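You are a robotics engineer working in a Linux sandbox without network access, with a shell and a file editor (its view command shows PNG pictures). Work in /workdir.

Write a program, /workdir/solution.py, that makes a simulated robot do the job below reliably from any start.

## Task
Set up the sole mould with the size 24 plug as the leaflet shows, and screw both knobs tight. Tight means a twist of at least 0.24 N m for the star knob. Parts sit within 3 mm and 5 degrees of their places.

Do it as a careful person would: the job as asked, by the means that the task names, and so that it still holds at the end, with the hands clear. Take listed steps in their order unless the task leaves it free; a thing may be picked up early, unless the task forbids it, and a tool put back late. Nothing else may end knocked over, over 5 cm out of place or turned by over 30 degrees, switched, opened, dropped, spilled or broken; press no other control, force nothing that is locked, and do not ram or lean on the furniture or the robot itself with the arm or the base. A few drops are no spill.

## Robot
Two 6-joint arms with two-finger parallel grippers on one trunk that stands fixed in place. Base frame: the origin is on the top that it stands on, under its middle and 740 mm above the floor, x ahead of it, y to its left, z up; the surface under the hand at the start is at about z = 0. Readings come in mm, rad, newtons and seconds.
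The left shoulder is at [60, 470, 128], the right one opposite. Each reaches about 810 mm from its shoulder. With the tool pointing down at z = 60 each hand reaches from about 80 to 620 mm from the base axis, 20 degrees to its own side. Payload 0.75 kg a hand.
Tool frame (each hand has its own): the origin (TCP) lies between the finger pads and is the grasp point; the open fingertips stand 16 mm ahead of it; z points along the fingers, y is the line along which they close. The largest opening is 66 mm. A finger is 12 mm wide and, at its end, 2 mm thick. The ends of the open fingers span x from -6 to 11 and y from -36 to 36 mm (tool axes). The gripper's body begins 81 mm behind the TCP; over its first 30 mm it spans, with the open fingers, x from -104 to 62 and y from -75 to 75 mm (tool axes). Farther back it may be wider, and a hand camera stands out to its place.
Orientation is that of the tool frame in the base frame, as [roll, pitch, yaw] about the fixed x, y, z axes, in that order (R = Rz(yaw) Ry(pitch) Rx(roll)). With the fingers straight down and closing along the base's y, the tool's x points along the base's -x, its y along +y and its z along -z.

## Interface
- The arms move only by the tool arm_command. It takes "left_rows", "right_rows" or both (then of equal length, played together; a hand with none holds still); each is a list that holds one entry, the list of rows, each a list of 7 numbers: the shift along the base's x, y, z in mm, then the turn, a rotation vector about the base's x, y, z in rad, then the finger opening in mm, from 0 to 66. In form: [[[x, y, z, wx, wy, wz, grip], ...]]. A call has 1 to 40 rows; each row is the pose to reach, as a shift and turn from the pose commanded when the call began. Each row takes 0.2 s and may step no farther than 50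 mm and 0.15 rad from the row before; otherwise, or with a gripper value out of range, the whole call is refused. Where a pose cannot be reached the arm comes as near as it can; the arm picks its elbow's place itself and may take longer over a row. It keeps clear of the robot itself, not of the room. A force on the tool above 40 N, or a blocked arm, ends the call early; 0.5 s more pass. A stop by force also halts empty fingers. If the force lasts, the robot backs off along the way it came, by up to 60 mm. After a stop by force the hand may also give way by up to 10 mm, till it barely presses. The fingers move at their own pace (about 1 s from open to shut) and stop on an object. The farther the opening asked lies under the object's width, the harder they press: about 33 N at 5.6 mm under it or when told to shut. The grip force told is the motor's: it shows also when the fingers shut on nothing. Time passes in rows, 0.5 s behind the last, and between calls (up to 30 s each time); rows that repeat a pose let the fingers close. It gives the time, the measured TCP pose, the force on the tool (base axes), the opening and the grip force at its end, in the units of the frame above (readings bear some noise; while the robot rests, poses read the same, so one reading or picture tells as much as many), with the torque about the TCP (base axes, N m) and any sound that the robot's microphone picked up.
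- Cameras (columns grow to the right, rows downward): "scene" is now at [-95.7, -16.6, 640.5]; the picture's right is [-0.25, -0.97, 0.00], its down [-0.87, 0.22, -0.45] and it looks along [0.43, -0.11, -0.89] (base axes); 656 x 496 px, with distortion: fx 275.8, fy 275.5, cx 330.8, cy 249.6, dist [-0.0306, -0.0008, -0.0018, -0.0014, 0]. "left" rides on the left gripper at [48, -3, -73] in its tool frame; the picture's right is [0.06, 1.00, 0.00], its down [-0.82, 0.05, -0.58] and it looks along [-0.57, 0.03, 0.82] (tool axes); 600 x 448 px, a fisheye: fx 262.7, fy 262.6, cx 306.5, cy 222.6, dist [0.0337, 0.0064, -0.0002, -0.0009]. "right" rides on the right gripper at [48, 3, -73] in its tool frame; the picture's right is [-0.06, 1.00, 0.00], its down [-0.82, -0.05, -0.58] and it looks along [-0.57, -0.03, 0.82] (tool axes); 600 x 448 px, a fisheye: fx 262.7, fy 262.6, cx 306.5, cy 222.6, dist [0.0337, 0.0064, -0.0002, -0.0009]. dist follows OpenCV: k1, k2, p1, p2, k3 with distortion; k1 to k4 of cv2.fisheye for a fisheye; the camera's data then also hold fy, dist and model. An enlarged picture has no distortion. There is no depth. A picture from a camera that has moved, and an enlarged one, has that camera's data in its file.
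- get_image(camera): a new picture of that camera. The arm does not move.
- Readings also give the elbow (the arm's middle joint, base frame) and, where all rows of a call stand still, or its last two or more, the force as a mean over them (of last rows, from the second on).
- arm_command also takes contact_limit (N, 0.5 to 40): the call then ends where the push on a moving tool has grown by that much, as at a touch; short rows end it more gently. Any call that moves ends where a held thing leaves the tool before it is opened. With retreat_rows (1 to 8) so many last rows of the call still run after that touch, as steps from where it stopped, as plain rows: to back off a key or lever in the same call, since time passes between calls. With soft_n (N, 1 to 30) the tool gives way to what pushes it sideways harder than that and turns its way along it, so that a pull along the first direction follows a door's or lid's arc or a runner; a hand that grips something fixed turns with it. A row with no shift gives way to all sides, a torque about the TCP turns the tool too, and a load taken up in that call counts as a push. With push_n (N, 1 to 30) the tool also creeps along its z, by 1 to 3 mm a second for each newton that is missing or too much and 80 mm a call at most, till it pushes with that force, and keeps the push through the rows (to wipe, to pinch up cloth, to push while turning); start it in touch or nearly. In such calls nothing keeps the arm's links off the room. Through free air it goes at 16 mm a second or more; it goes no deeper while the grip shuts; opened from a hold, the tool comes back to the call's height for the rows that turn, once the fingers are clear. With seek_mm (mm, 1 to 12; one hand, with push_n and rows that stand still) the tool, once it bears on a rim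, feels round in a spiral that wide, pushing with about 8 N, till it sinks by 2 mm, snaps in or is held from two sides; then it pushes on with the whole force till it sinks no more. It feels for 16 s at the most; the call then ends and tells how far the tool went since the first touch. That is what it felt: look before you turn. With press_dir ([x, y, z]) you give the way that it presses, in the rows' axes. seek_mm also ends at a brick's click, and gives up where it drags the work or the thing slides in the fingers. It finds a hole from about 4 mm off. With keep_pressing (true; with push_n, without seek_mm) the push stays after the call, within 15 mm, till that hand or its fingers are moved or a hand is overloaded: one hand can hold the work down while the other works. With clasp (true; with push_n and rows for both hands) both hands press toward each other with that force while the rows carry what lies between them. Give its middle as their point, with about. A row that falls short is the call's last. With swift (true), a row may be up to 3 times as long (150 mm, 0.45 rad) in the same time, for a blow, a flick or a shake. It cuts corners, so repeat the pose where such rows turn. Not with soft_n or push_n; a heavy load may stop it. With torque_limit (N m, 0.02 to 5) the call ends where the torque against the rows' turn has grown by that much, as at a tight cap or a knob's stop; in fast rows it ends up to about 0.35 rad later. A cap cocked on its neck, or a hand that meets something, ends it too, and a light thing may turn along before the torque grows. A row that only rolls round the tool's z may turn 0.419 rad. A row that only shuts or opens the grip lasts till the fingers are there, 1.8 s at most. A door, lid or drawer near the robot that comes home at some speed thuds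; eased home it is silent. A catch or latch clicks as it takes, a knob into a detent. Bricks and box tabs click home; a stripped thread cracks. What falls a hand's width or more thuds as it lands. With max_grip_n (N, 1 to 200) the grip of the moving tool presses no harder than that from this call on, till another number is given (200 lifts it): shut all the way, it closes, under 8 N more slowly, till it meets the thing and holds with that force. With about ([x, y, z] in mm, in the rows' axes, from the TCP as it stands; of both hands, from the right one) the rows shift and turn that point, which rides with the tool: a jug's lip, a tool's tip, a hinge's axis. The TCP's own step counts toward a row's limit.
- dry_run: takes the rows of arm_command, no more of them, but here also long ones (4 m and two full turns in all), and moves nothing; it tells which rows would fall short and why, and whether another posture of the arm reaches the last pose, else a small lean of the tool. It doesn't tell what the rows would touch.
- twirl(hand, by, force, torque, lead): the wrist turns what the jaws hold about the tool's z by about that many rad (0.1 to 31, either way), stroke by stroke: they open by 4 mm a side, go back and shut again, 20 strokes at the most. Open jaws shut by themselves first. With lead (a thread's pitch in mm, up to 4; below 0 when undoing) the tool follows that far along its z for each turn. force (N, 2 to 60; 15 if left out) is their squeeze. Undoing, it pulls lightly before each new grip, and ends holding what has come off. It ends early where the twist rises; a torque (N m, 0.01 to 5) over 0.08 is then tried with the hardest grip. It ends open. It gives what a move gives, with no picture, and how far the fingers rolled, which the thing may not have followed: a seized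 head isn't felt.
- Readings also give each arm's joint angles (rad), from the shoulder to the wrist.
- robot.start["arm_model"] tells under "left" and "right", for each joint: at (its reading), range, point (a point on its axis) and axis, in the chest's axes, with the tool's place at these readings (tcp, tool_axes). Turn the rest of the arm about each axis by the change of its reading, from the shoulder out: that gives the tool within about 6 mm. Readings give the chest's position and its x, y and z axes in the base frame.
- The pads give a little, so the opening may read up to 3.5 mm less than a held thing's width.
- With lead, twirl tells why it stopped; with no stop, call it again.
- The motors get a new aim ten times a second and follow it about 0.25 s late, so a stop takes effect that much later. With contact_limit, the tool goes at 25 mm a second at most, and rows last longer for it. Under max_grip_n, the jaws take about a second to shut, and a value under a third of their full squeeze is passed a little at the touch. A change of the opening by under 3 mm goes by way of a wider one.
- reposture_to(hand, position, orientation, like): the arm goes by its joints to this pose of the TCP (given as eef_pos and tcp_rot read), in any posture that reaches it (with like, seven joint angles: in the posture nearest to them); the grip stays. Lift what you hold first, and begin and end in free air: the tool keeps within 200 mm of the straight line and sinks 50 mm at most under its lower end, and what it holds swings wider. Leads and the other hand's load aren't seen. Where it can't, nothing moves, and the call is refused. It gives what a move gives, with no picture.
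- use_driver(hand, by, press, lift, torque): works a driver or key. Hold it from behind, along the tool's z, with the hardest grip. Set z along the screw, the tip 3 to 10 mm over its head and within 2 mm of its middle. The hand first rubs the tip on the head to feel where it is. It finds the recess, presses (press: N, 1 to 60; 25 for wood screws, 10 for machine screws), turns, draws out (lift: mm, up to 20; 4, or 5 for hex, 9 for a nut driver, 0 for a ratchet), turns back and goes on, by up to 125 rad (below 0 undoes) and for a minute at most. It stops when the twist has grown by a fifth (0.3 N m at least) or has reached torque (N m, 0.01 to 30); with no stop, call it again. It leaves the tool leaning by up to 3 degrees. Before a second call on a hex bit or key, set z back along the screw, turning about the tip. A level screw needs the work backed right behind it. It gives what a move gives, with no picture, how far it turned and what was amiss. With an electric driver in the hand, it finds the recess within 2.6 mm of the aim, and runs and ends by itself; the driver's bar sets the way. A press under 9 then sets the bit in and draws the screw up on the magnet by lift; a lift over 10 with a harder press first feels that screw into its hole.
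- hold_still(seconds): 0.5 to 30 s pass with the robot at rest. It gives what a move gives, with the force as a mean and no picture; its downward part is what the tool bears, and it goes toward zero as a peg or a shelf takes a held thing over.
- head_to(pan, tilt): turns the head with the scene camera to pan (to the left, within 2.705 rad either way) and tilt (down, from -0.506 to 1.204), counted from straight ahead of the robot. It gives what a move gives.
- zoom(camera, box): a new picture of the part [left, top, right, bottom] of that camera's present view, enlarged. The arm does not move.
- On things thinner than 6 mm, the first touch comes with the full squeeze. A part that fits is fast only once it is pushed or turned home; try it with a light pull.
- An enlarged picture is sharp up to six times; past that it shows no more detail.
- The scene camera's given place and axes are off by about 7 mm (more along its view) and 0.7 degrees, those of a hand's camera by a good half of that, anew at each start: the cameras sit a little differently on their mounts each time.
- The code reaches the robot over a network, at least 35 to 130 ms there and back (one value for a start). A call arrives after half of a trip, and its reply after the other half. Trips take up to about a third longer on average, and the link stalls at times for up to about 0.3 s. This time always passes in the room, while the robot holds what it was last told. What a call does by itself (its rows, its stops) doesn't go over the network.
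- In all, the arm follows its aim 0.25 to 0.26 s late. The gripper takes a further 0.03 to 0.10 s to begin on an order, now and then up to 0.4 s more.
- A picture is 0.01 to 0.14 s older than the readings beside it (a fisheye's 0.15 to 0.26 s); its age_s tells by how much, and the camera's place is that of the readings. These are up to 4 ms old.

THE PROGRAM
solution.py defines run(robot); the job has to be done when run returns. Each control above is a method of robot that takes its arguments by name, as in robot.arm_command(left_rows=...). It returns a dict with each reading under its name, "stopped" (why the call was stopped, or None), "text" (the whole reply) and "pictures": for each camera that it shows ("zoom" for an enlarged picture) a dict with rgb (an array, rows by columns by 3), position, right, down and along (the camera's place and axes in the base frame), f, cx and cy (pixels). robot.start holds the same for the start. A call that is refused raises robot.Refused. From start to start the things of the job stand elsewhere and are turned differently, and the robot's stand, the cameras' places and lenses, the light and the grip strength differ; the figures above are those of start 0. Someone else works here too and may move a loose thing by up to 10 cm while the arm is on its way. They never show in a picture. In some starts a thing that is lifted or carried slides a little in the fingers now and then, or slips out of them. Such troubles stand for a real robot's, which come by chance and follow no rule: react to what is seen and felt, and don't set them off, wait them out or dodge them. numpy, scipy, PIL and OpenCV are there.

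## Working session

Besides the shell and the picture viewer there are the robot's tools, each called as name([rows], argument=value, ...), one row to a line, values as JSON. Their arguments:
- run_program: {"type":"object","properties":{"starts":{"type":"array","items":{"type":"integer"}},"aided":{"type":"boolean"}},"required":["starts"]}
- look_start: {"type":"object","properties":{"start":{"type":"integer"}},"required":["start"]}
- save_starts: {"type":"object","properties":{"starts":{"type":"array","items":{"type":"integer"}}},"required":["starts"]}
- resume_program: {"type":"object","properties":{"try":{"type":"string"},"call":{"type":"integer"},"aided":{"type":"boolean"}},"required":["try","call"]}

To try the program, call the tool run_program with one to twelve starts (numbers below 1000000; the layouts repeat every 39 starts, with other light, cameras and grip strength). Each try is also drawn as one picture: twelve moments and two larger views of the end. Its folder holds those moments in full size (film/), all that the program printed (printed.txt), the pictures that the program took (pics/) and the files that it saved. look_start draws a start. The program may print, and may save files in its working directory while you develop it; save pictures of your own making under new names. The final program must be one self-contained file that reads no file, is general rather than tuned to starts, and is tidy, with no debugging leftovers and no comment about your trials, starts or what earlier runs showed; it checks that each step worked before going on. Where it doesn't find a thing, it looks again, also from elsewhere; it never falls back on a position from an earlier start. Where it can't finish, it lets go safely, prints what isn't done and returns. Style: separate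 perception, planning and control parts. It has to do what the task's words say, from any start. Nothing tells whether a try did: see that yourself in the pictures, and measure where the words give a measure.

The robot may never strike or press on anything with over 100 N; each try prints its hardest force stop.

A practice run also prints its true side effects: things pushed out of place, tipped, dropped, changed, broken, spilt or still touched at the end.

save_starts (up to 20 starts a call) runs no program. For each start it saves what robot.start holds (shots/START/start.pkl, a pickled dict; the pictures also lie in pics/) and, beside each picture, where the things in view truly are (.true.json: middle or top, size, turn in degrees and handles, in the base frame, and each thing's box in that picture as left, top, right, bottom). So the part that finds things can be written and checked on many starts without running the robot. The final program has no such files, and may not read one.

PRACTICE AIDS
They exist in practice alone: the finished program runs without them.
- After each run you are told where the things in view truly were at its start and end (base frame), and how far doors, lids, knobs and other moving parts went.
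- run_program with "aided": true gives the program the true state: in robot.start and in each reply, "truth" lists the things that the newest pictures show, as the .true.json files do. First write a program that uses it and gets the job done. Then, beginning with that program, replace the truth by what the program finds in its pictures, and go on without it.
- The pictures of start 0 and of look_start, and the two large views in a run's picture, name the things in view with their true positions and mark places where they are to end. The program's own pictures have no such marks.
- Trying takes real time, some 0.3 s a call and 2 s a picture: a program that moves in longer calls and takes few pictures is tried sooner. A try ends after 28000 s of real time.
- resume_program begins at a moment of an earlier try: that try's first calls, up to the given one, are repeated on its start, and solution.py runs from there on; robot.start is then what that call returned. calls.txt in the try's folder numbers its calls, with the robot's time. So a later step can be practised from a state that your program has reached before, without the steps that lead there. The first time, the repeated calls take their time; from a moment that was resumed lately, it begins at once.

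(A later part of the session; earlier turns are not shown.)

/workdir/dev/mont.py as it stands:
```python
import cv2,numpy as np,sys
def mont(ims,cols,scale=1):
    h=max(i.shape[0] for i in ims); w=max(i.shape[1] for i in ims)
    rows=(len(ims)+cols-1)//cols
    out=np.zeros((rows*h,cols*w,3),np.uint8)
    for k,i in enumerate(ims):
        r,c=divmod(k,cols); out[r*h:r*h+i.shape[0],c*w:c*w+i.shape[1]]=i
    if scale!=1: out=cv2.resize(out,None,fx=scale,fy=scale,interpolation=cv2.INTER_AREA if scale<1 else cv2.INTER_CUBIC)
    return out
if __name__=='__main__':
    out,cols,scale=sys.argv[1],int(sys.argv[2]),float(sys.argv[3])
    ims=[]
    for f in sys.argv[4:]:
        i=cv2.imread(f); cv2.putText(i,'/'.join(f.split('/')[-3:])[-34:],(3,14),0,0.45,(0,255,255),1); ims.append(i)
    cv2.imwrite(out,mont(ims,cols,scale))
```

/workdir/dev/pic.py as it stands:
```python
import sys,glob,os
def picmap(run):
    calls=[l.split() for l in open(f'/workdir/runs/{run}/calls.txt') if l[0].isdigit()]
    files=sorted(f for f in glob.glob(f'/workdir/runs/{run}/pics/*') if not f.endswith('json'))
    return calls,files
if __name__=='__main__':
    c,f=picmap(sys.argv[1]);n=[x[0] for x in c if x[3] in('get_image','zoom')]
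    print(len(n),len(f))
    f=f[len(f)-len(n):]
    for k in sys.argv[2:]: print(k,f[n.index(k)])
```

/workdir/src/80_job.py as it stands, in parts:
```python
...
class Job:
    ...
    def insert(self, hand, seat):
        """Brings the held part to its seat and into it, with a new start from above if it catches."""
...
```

View /workdir/tmp/a.png

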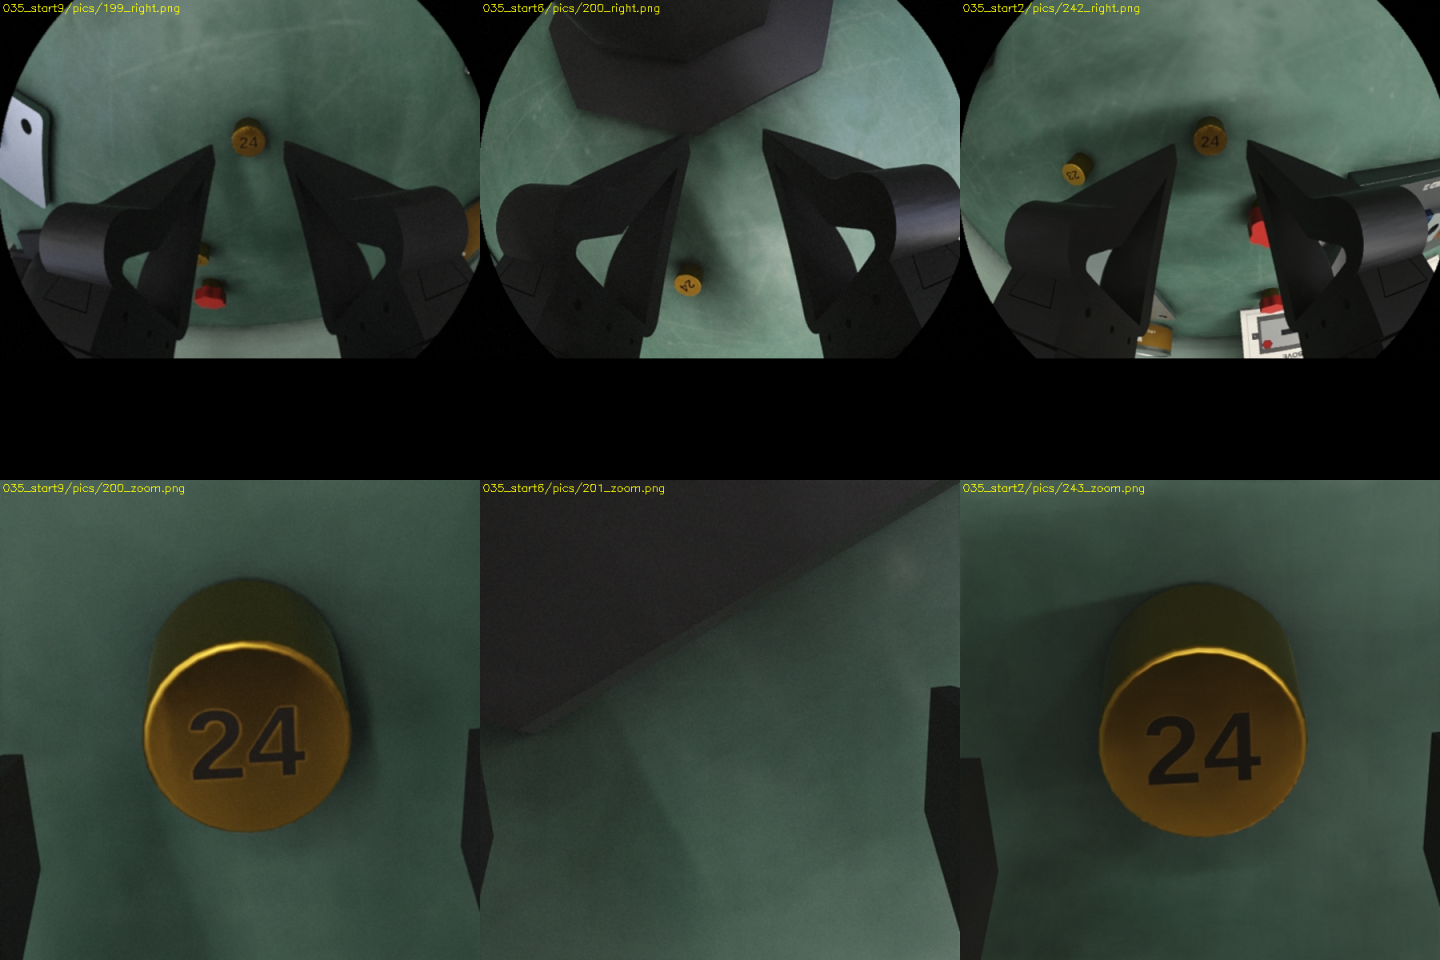

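```bash
cd /workdir; grep -B12 "plug does not sit" runs/035_start2/log.txt | cut -c1-200; grep -B8 "plug does not sit" runs/035_start8/log.txt | cut -c1-200; grep -h "sits plug\|inspect plug" runs/035*/log.txt; python3 dev/pic.py 035_start2 304;  python3 dev/pic.py 035_start8 218; python3 dev/pic.py 035_start0 196; cat runs/035_start5/printed.txt | tail -22 | cut -c1-260
```

```text
 292   hover [ 1.4 -0.7  2.6 -0.  -0.5  0.2] [ 2.  3.  1.  1. -1.  3.]
 294   hover [ 0.6  0.1 -0.8  0.2 -0.1  0. ] [ 2.  3. -1. -0.  3.  4.]
 297   held 0.96 [ 0.1 -0.  -0.2  0.  -0.1 -0. ]
 297   settle 1 [ 0.3 -0.3  3.1 -0.  -0.  -0.1] mould 0.77/170 heel 0.96/78 toe 0.97/75 waist 0.93/93 ring 0.95/78 knob 0.95/51
 297   hover [-0.  -0.5  0.8 -0.3  0.2  0.1] [3. 2. 0. 1. 2. 4.]
 300   held 0.88 [-0.6  0.2  0.6 -0.6 -0.6  0. ]
 300   settle 1 [ 0.1 -0.5 -0.3  0.1  0.1 -0.2] mould 0.76/152 heel 0.96/72 toe 0.92/92 waist 0.94/75 ring 0.94/78 knob 0.94/43
 300   rim 15.7 low 13.2 high 13.3 [ 0.5  0.3 13.2 -0.3  0.3 -0.4] 14.8
 301   down [ 0.  -0.3 13.2 -0.3  0.1 -0.5] 11.7
 304   settle 1 [ 0.3  0.  -2.4 -0.1  0.1 -0.2] mould 0.89/262 heel 0.92/69 toe 0.98/77 waist 0.95/117 ring 0.92/146 knob 0.92/64
 304   inspect plug 0.69 [ 1.1 -0.5  5.5  0.1  0.6  0. ]
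 304   sits plug 5.4 5.6 [ 1.2 -0.7  5.5  0.1  0.6 -0.5]
 304 Setback: the size 24 plug does not sit in its place
 211   hover [ 0.2  0.1  1.3 -0.  -0.5 -0.2] [ 2.  2.  1.  2.  2. -1.]
 214   held 0.97 [ 0.  -0.3  0.1  1.   0.5 -0. ]
 214   settle 1 [-0.4  0.1  1.7  0.1  0.  -0. ] mould 0.76/148 heel 0.94/67 toe 0.95/88 waist 0.91/75
 214   rim 15.7 low 13.1 high 13.4 [-0.   0.1 13.3 -1.   0.4  0.4] 2.8
 215   down [-0.5  0.1 13.4 -0.1  0.1  0.4] 11.3
 218   settle 1 [-0.2  0.4 -1.4 -0.1 -0.  -0. ] mould 0.73/237 heel 0.81/57 ring 0.77/44 toe 0.97/67 waist 0.96/94
 218   inspect plug 0.97 [-3.  -1.2  9.6  0.5 -1.9 -0. ]
 218   sits plug 9.4 9.9 [-3.5 -1.1  9.6  0.5 -1.9  0.4]
 218 Setback: the size 24 plug does not sit in its place
 196   inspect plug 0.89 [ 0.1  0.3  0.4 -0.1  0.1 -0. ]
 196   sits plug 0.4 0.4 [-0.3  0.3  0.4 -0.1  0.1 -0.2]
 304   inspect plug 0.69 [ 1.1 -0.5  5.5  0.1  0.6  0. ]
 304   sits plug 5.4 5.6 [ 1.2 -0.7  5.5  0.1  0.6 -0.5]
 326   inspect plug 0.98 [ 9.2  0.4 -5.7 -4.4  5.7 -0.1]
 326   sits plug 10.0 11.6 [-1.2  1.1 10.8 -4.2  3.8 89.9]
 331   inspect plug 0.97 [ 0.7  1.1 -0.4 -0.   0.1 -0. ]
 333   inspect plug 0.95 [ 0.2  0.6 -1.9  2.5  0.1 -0.1]
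 221   inspect plug 0.86 [-0.2  0.5  1.4 -0.2 -0.1 -0. ]
 221   sits plug 1.3 1.4 [ 0.1 -0.7  1.4 -0.2 -0.1 -0.3]
 196   inspect plug 0.98 [ 8.7 -0.7 -7.5  4.6  4.4  0.1]
 196   sits plug 6.1 7.6 [-0.7 -2.2  6.8  4.6 -3.3 89.8]
 217   inspect plug 0.98 [ 8.3 -0.9 -6.7  4.4  5.6  0. ]
 217   sits plug 6.9 8.5 [-1.1 -2.4  7.7  5.3 -2.2 89.8]
 238   inspect plug 0.98 [ 8.6 -0.7 -7.   4.5  4.1  0.1]
 238   sits plug 6.6 8.1 [-0.7 -2.2  7.3  4.3 -3.4 89.8]
 259   inspect plug 0.98 [ 8.5 -0.7 -7.1  4.3  5.   0.1]
 259   sits plug 6.5 8.0 [-0.9 -2.2  7.3  4.8 -2.6 89.8]
 280   inspect plug 0.98 [ 8.8 -0.7 -7.4  4.3  3.8  0.1]
 280   sits plug 6.3 7.7 [-0.6 -2.2  7.   3.9 -3.5 89.8]
 231   inspect plug 0.79 [ 0.3  0.6 -6.2 -0.2  0.1 -0. ]
 231   sits plug -6.2 -6.1 [ 0.7 -0.4 -6.2 -0.2  0.1  0.1]
 237   inspect plug 0.8 [ 0.1  0.9  0.6 -0.4 -0.1 -0. ]
 237   sits plug 0.5 0.6 [ 0.5  0.5  0.6 -0.4 -0.1 -0.1]
 218   inspect plug 0.97 [-3.  -1.2  9.6  0.5 -1.9 -0. ]
 218   sits plug 9.4 9.9 [-3.5 -1.1  9.6  0.5 -1.9  0.4]
 240   inspect plug 0.98 [ 9.2 -2.7 -5.9  5.3  5.2  0.1]
 240   sits plug 9.6 11.0 [-1.1 -2.4 10.3  2.5 -4.7 89.2]
 245   inspect plug 0.99 [-0.3 -0.1  0.8  0.3  0.5  0. ]
 247   inspect plug 0.98 [-0.2 -0.5 -2.  -1.2  1.   0. ]
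 273   inspect plug 0.98 [ 7.7 -2.3 -4.1  5.8  3.7  0.1]
 273   sits plug 8.9 11.0 [-1.7 -1.9  9.9  6.2 -4.  89.2]
 293   inspect plug 0.97 [ 7.8 -2.2 -4.   5.9  4.1  0. ]
 293   sits plug 8.9 11.1 [-1.7 -1.7 10.   6.6 -3.8 89.2]
 298   inspect plug 0.95 [-0.7  4.4  0.2 -5.5 -0.8  0. ]
 300   inspect plug 0.93 [-0.3  0.6 -1.3 -0.8  0.8 -0. ]
 326   inspect plug 0.98 [ 6.5 -2.5 -2.2  7.5  5.2  0.1]
 326   sits plug 8.9 10.5 [ 0.2 -1.6  9.7  3.5 -4.4 89.1]
 345   inspect plug 0.98 [ 5.4 -2.3 -1.   7.6  5.5  0.1]
 345   sits plug 9.1 10.6 [-0.2 -1.5  9.8  4.1 -3.8 89.2]
133 136
304 /workdir/runs/035_start2/pics/338_right.png
154 157
218 /workdir/runs/035_start8/pics/246_right.png
122 125
196 /workdir/runs/035_start0/pics/223_right.png
 173 Setback: the right arm was stopped: stopped in row 8 (right hand): the held thing left the tool; the commanded
 198 Setback: the size 24 plug is out of reach
 219 Setback: the size 24 plug is out of reach
 240 Setback: the size 24 plug is out of reach
 261 Setback: the size 24 plug is out of reach
 282 Setback: the size 24 plug is out of reach
 282 Not done: size 24 plug, ring plate, top plate, star knob, star knob
```

```bash
cd /workdir; grep -A14 "^ 373\|^ 374" runs/035_start3/log.txt | head -24| cut -c1-200; grep -B6 -A22 "^ 173 Set" runs/035_start5/log.txt | cut -c1-200; grep -B14 -A3 "^ 252 Set" runs/035_start3/log.txt | cut -c1-200;  grep -B14 -A24 "^ 114 Set" runs/035_start8/log.txt | cut -c1-200
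```

```text
 374   at [-0.4  0.2  0.4 -0.1  0.1 -0.2]
 375   gripped 34.3 34.5 28.4
 376 Setback: the right arm was stopped: stopped in row 7 (right hand): the held thing left the tool; the commanded pose is now the measured one
 384 knob 1.38 [0.96]
 385 knob 0.76 [0.35]
 386 plug 1.45 [0.94]
 386 {23: (0.98, np.float64(-90.8)), 24: (0.76, np.float64(-96.8)), 25: (0.89, np.float64(-92.3))}
 387 plug 1.44 [0.95]
 387 {23: (0.88, np.float64(-89.7)), 24: (0.74, np.float64(-85.7)), 25: (0.97, np.float64(-91.2))}
 388 tin 1.05 [0.71]
 389 aloft knob [(0.54, np.float64(0.48), array([437.,  65.,  56.])), (0.48, np.float64(0.47), array([395., -46.,  49.])), (0.46, np.float64(0.32), array([ 433., -128.,   46.]))]
 389 MOVE knob right 0.01 0 True [ 364. -221.    0.] [ 345. -108.]
 392   settle 1 [ 0.2  0.1  0.1 -0.1 -0.1  0. ] mould 0.80/137 ring 0.51/44 top 0.98/176 knob 0.89/83
 394   settle 1 [ 0.2 -0.1  0.2 -0.1 -0.  -0. ] mould 0.80/119 ring 0.67/44 top 0.94/172 knob 0.95/109
 397   at [-0.3  0.1 -0.3 -0.1  0.1  0. ]
 165   settle 1 [-0.6  0.3 -1.1 -0.  -0.4  0.1] mould 0.70/58 plug 0.69/167 plug 0.92/36
 165 {23: (0.73, np.float64(2.3)), 24: (0.93, np.float64(0.5)), 25: (0.71, np.float64(-2.6))}
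 168   at [ 0.  -0.3 -0.1 -0.1 -0.1  0. ]
 169   gripped 16.6 17.8 26.4
 171   held 0.99 [-1.1 -0.2  1.4  0.2 -0.9 -0.1]
 171   settle 1 [ 0.3 -0.3  0.4 -0.1  0.1  0.1] mould 0.79/109 knob 0.95/28 plug 0.92/37
 173 Setback: the right arm was stopped: stopped in row 8 (right hand): the held thing left the tool; the commanded pose is now the measured one
 181 ring 1.51 [0.94 0.63]
 182 top 1.42 [0.79 0.88]
 183 knob 1.5 [0.95]
 184 knob 1.42 [0.97]
 185 plug 1.46 [0.89]
 185 {23: (0.97, np.float64(-91.0)), 24: (0.76, np.float64(-96.4)), 25: (0.88, np.float64(-92.4))}
 186 plug 1.45 [0.92]
 186 {23: (0.89, np.float64(-89.9)), 24: (0.73, np.float64(-86.6)), 25: (0.97, np.float64(-91.3))}
 187 plug 1.27 [0.36]
 189 plug 0.93 [0.9]
 189 {23: (-0.07, np.float64(-123.5)), 24: (-0.09, np.float64(-127.2)), 25: (-0.05, np.float64(-131.0))}
 190 tin 0.86 [0.64]
 193 aloft plug [(0.95, np.float64(0.72), array([351.,  35.,  32.])), (0.52, np.float64(0.35), array([319., 110.,  24.])), (0.5, np.float64(0.64), array([332., -97.,  29.])), (0.93, np.float64(0.65), 
 196   settle 1 [-0.2 -0.3 -1.1  0.   0.1  0. ] mould 0.93/163 heel 0.87/66 toe 0.92/97 waist 0.97/94 ring 0.98/102
 196   inspect plug 0.98 [ 8.7 -0.7 -7.5  4.6  4.4  0.1]
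 196   sits plug 6.1 7.6 [-0.7 -2.2  6.8  4.6 -3.3 89.8]
 198 Setback: the size 24 plug is out of reach
 202 ring 1.51 [0.94 0.62]
 203 top 1.42 [0.79 0.88]
 204 knob 1.5 [0.95]
 205 knob 1.42 [0.97]
 206 plug 1.46 [0.89]
 235   gripped 26.0 25.5 29.5
 237   held 0.91 [ 0.8 -0.4  0.2  0.4 -0.2 -0.6]
 237   settle 1 [0. 0. 0. 0. 0. 0.] 
 241   held 0.84 [ 0.2  0.   0.3  0.2  0.  -0.1]
 241   settle 1 [-0.   0.2  0.   0.1  0.  -0. ] mould 0.86/91 top 0.96/53 plug 0.97/19 heel 0.92/31 toe 0.99/21 waist 0.97/49
 243   held 0.87 [-0. -0. -0.  0.  0. -0.]
 243   settle 1 [ 0.2  0.1 -0.6  0.   0.1 -0. ] mould 0.92/43 top 0.90/77 plug 0.96/20 plug 0.98/28 heel 0.92/44 toe 0.99/28 waist 0.96/61 plug 0.85/19
 246   held 0.84 [ 0.   0.   0.1 -0.   0.   0. ]
 246   settle 1 [ 1.3  0.5  0.9 -0.1 -0.1  0.2] mould 0.94/39 top 0.88/81 plug 0.95/18 plug 0.96/28 heel 0.94/47 toe 0.98/28 waist 0.95/80 plug 0.86/31
 246   hover [-0.4 -0.5 -1.7 -0.2  0.1  0.2] [-2.  1. -5. -3.  6. -4.]
 248   hover [ 1.   0.6 -0.4 -0.   0.2  0.1] [-1.  1. -5. -5.  6. -2.]
 251   held 0.83 [ 4.5  0.1  3.9  0.9  5.7 -2. ]
 251   settle 1 [ 1.   0.3  1.6 -0.2 -0.1  0.2] mould 0.97/40 top 0.88/78 plug 0.94/19 plug 0.97/28 heel 0.96/48 toe 0.97/28 waist 0.93/83 plug 0.78/32
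 251   hover [ 0.5  4.3 -3.2  5.7  0.9  2.1] [-0. -1. -2. -6.  3. -2.]
 252 Setback: the left arm was stopped: stopped (left hand): the arm was blocked; the commanded pose is now the measured one
 258   held 0.94 [-0.  -0.1  0.5  0.5 -0.9 -0. ]
 258   settle 1 [-0.6 -0.1 -0.2  0.1 -0.  -0.1] mould 0.99/41 knob 0.97/45
 261   held 0.95 [-0.   0.   0.   0.1  0.1 -0. ]
  99   settle 1 [-0.2 -0.  -0.3  0.  -0.  -0.1] mould 0.72/289 waist 0.95/32 heel 0.85/116
 102   held 0.97 [-0.  -0.  -0.   0.1 -0.2  0.1]
 102   settle 1 [-0.  -0.2 -0.4 -0.  -0.1 -0. ] mould 0.70/261 waist 0.97/25 heel 0.84/116
 102   hover [-1.1  1.4 -4.3  0.8 -0.  -0.2] [ 2.  1. -4.  4.  2.  1.]
 104   hover [-0.8  0.4 -3.2  0.2  0.3  0. ] [ 2. -1. -3.  3.  1.  1.]
 107   held 0.97 [ 0.   0.   0.  -0.1  0.2 -0. ]
 107   settle 1 [ 0.2  0.1  3.  -0.1 -0.1 -0. ] mould 0.73/292 waist 0.93/33 heel 0.84/116
 107   hover [ 0.3 -0.3  4.5 -0.4  0.   0. ] [ 2. -1. -3.  2.  1.  1.]
 110   held 0.97 [-0.  -0.  -0.  -0.  -0.1  0. ]
 110   settle 1 [ 0.6  0.2  3.1 -0.2 -0.1  0.1] mould 0.72/286 waist 0.93/32 heel 0.85/116
 110   hover [ 0.1 -0.2  1.7 -0.1 -0.  -0. ] [ 2. -1. -3.  2.  1.  2.]
 113   held 0.95 [-2.7  0.2  4.7 -0.9  0.5  0.3]
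 113   settle 1 [-0.4 -0.2  0.   0.  -0.  -0.1] mould 0.70/285 waist 0.98/25 heel 0.84/116
 113   hover [-0.6 -0.5 -5.  -0.8  0.6 -0.9] [ 2.  1. -4.  1.  3.  3.]
 114 Setback: the left arm was stopped: stopped (left hand): the held thing left the tool; the commanded pose is now the measured one
 122 ring 1.53 [0.94 0.62]
 123 top 1.34 [0.86 0.78]
 124 waist 1.52 [0.88]
 125 knob 1.47 [0.95]
 126 knob 1.38 [0.98]
 127 plug 1.49 [0.89]
 127 {23: (0.77, np.float64(-2.2)), 24: (0.95, np.float64(-7.1)), 25: (0.74, np.float64(-10.9))}
 128 plug 1.43 [0.95]
 128 {23: (0.97, np.float64(-90.5)), 24: (0.77, np.float64(-96.0)), 25: (0.88, np.float64(-92.0))}
 129 plug 1.43 [0.93]
 129 {23: (0.88, np.float64(-89.5)), 24: (0.73, np.float64(-86.2)), 25: (0.97, np.float64(-91.1))}
 130 tin 0.96 [0.67]
 133 aloft toe [(1.46, np.float64(0.87), array([ 377., -108.,   18.])), (0.69, np.float64(0.41), array([360., -70.,  31.])), (0.49, np.float64(0.25), array([350., -99.,  23.])), (0.62, np.float64(0.57
 136   settle 1 [-0.5 -0.2 -1.  -0.2  0.1  0.1] mould 0.80/206 heel 0.82/48 top 0.78/172 knob 0.92/61 knob 0.95/57 plug 0.92/30 plug 0.91/29
 136   inspect toe 0.94 [ 0.2 -0.2 -0.3  0.  -0.7  0.2]
 136   sits toe -0.6 0.5 [ 0.4  0.1 -0.  -0.3 -0.9 -0.9]
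 136 Done: toe insert
 136 CHECKPOINT ck2 136 161.4 real 232
 141 MOVE waist left 0.47 0.3 True [477. 126.  -0.] [375. -54.]
 144   settle 1 [ 0.3  0.  -0.9  0.2  0.   0.1] mould 0.88/244 heel 0.95/54 ring 0.81/127 waist 0.96/98 knob 0.94/55 toe 0.95/48
 146   settle 1 [ 0.2 -0.1 -0.3  0.1 -0.1  0. ] mould 0.87/189 heel 0.96/62 ring 0.68/75 waist 0.93/130 knob 0.75/17 toe 0.91/40
 149   at [-0.8 -0.9  0.3  0.1  0.2 -0.1]
 150   gripped 51.1 52.0 24.6
 152   held 0.89 [-0.3 -0.6 -0.  -0.2  0.4 -0.2]
```

```bash
cd /workdir; cat > dev/crop.py <<'E'
import sys,cv2;sys.path.insert(0,'/workdir/dev')
from pic import picmap
from mont import mont
# out cols scale x0 y0 x1 y1 run:call ...
out,cols,sc=sys.argv[1],int(sys.argv[2]),float(sys.argv[3]);x0,y0,x1,y1=map(int,sys.argv[4:8]);ims=[]
for a in sys.argv[8:]:
    r,k=a.split(':');c,f=picmap(r);n=[x[0] for x in c if x[3] in('get_image','zoom')];f=f[len(f)-len(n):] if len(f)>=len(n) else ['']*(len(n)-len(f))+f
    i=cv2.resize(cv2.imread(f[n.index(k)])[y0:y1,x0:x1],None,fx=sc,fy=sc,interpolation=cv2.INTER_CUBIC if sc>1 else cv2.INTER_AREA);cv2.putText(i,a,(3,14),0,0.45,(0,255,255),1);ims.append(i)
cv2.imwrite(out,mont(ims,cols))
E
python3 dev/crop.py tmp/a.png 3 2.6 220 110 400 260 035_start2:304 035_start8:218 035_start0:196 035_start6:231 035_start5:196 035_start8:240
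```

```text
(no output)
```

View /workdir/tmp/a.png

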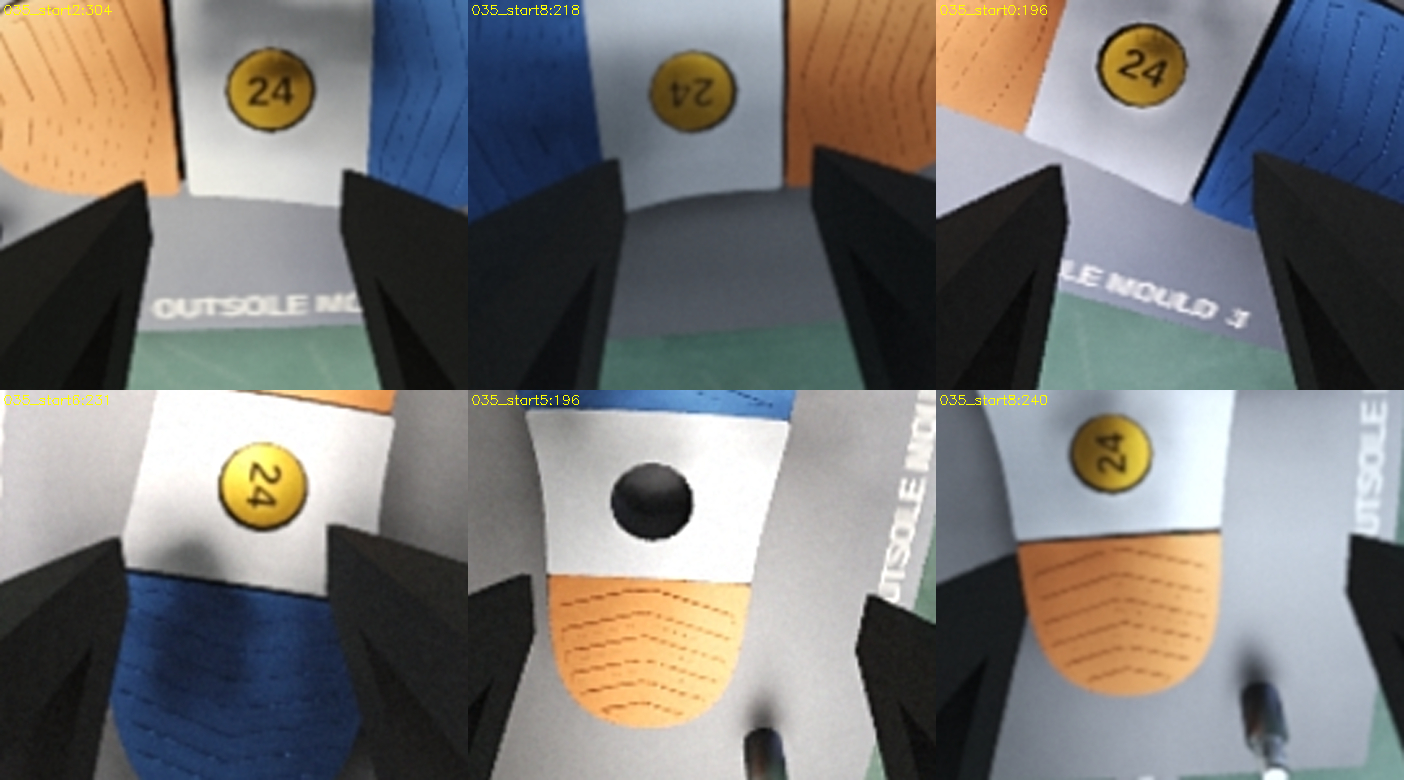

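```bash
cd /workdir; python3 dev/crop.py tmp/a.png 3 0.7 0 0 700 600 035_start5:180 035_start5:187 035_start5:189 035_start3:383 035_start3:385 035_start3:384 2>&1 | tail -1; grep -E "^(17[0-9]|18[0-9]) " runs/035_start5/calls.txt | tr '\n' ';'; grep -E "^(37[4-9]|38[0-9]) " runs/035_start3/calls.txt | tr '\n' ';'
```

```text
170 183.1 s arm_command;171 183.1 s get_image;172 183.6 s dry_run;173 185.6 s arm_command;174 187.2 s arm_command;175 188.4 s arm_command;176 188.6 s dry_run;177 191.8 s arm_command;178 192.8 s head_to;179 193.9 s hold_still;180 193.9 s get_image;181 195.9 s zoom;182 198.8 s zoom;183 200.7 s zoom;184 200.9 s zoom;185 201.2 s zoom;186 201.6 s zoom;187 202.0 s zoom;188 202.1 s zoom;189 202.2 s zoom;374 420.7 s reposture_to;375 422.1 s arm_command;376 424.5 s arm_command;377 425.7 s arm_command;378 427.1 s arm_command;379 427.3 s dry_run;380 430.0 s arm_command;381 431.1 s head_to;382 432.2 s hold_still;383 432.3 s get_image;384 433.1 s zoom;385 433.4 s zoom;386 433.8 s zoom;387 434.2 s zoom;388 434.7 s zoom;389 434.8 s zoom;
```

View /workdir/tmp/a.png

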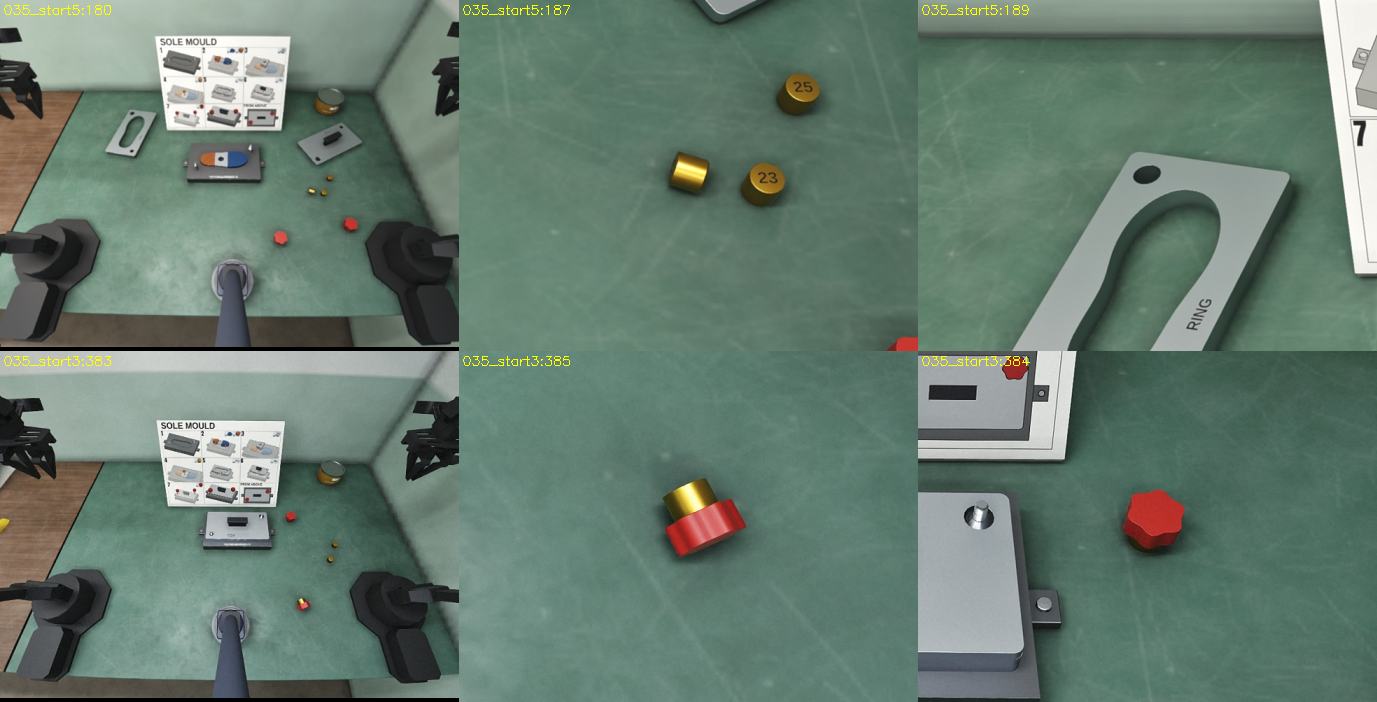

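```bash
cd /workdir; cat dev/ed.py dev/lib.py | head -70; git init -q . 2>/dev/null; echo -e "runs\nshots\ntmp\npics\nstart0" > .gitignore; git add -A >/dev/null 2>&1; git commit -qm "batch 035 state" 2>&1 | tail -1; df -h /workdir | tail -1; du -sh runs
```

```text
def sub(f,a,b,n=1):
    f='/workdir/src/'+f;s=open(f).read(); assert s.count(a)>=1,(f,a); open(f,'w').write(s.replace(a,b) if n==0 else s.replace(a,b,n))
import glob,sys,json,pickle,os
for f in sorted(glob.glob('/workdir/src/*.py')): exec(compile(open(f).read(),f,'exec'),globals())
sys.path.insert(0,'/workdir/dev')
from mont import mont
np.set_printoptions(precision=2,suppress=True,linewidth=170)
def pdata(f):
    p=json.load(open(f.replace('.png','.json'))); p['rgb']=cv2.imread(f)[:,:,::-1].copy(); return p
def pic(f): return Picture(pdata(f))
def draw(view,things,k=0,scale=1,others=()):
    p=view.pictures[k];im=cv2.resize(p.rgb[:,:,::-1],None,fx=scale,fy=scale,interpolation=cv2.INTER_CUBIC).copy()
    for t in traces_of([View([p],view.pose)],things,list(things)+list(others)):
        o,w=t.match(2)
        for uv,a,b in zip(t.pixels,o,w):
            cv2.circle(im,tuple(np.rint(((uv+.5)*scale-.5)*16).astype(int).tolist()),12,(0,255,0) if b>.3 and abs(a)<1.2 else (255,0,255),-1,cv2.LINE_AA,4)
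    return im
KIND={'heel':'heel','toe':'toe','waist':'waist','size':'plug','star':'knob','ring':'ring','top':'top'}
def truths(th): return [(KIND[t['name'].split()[0]],flat(*t['centre'][:2],np.radians(t['yaw']))) for t in th if t['name'].split()[0] in KIND]
def mould_truth(th):
    pl=sorted([t['centre'] for t in th if t['name']=='size plug' and t['yaw']==-90]);return flat(pl[0][0]+110,pl[0][1]+310,-np.pi/2)
bash: line 155: git: command not found
/dev/vda        252G  3.3G   78G   5% /
1.8G	runs
```

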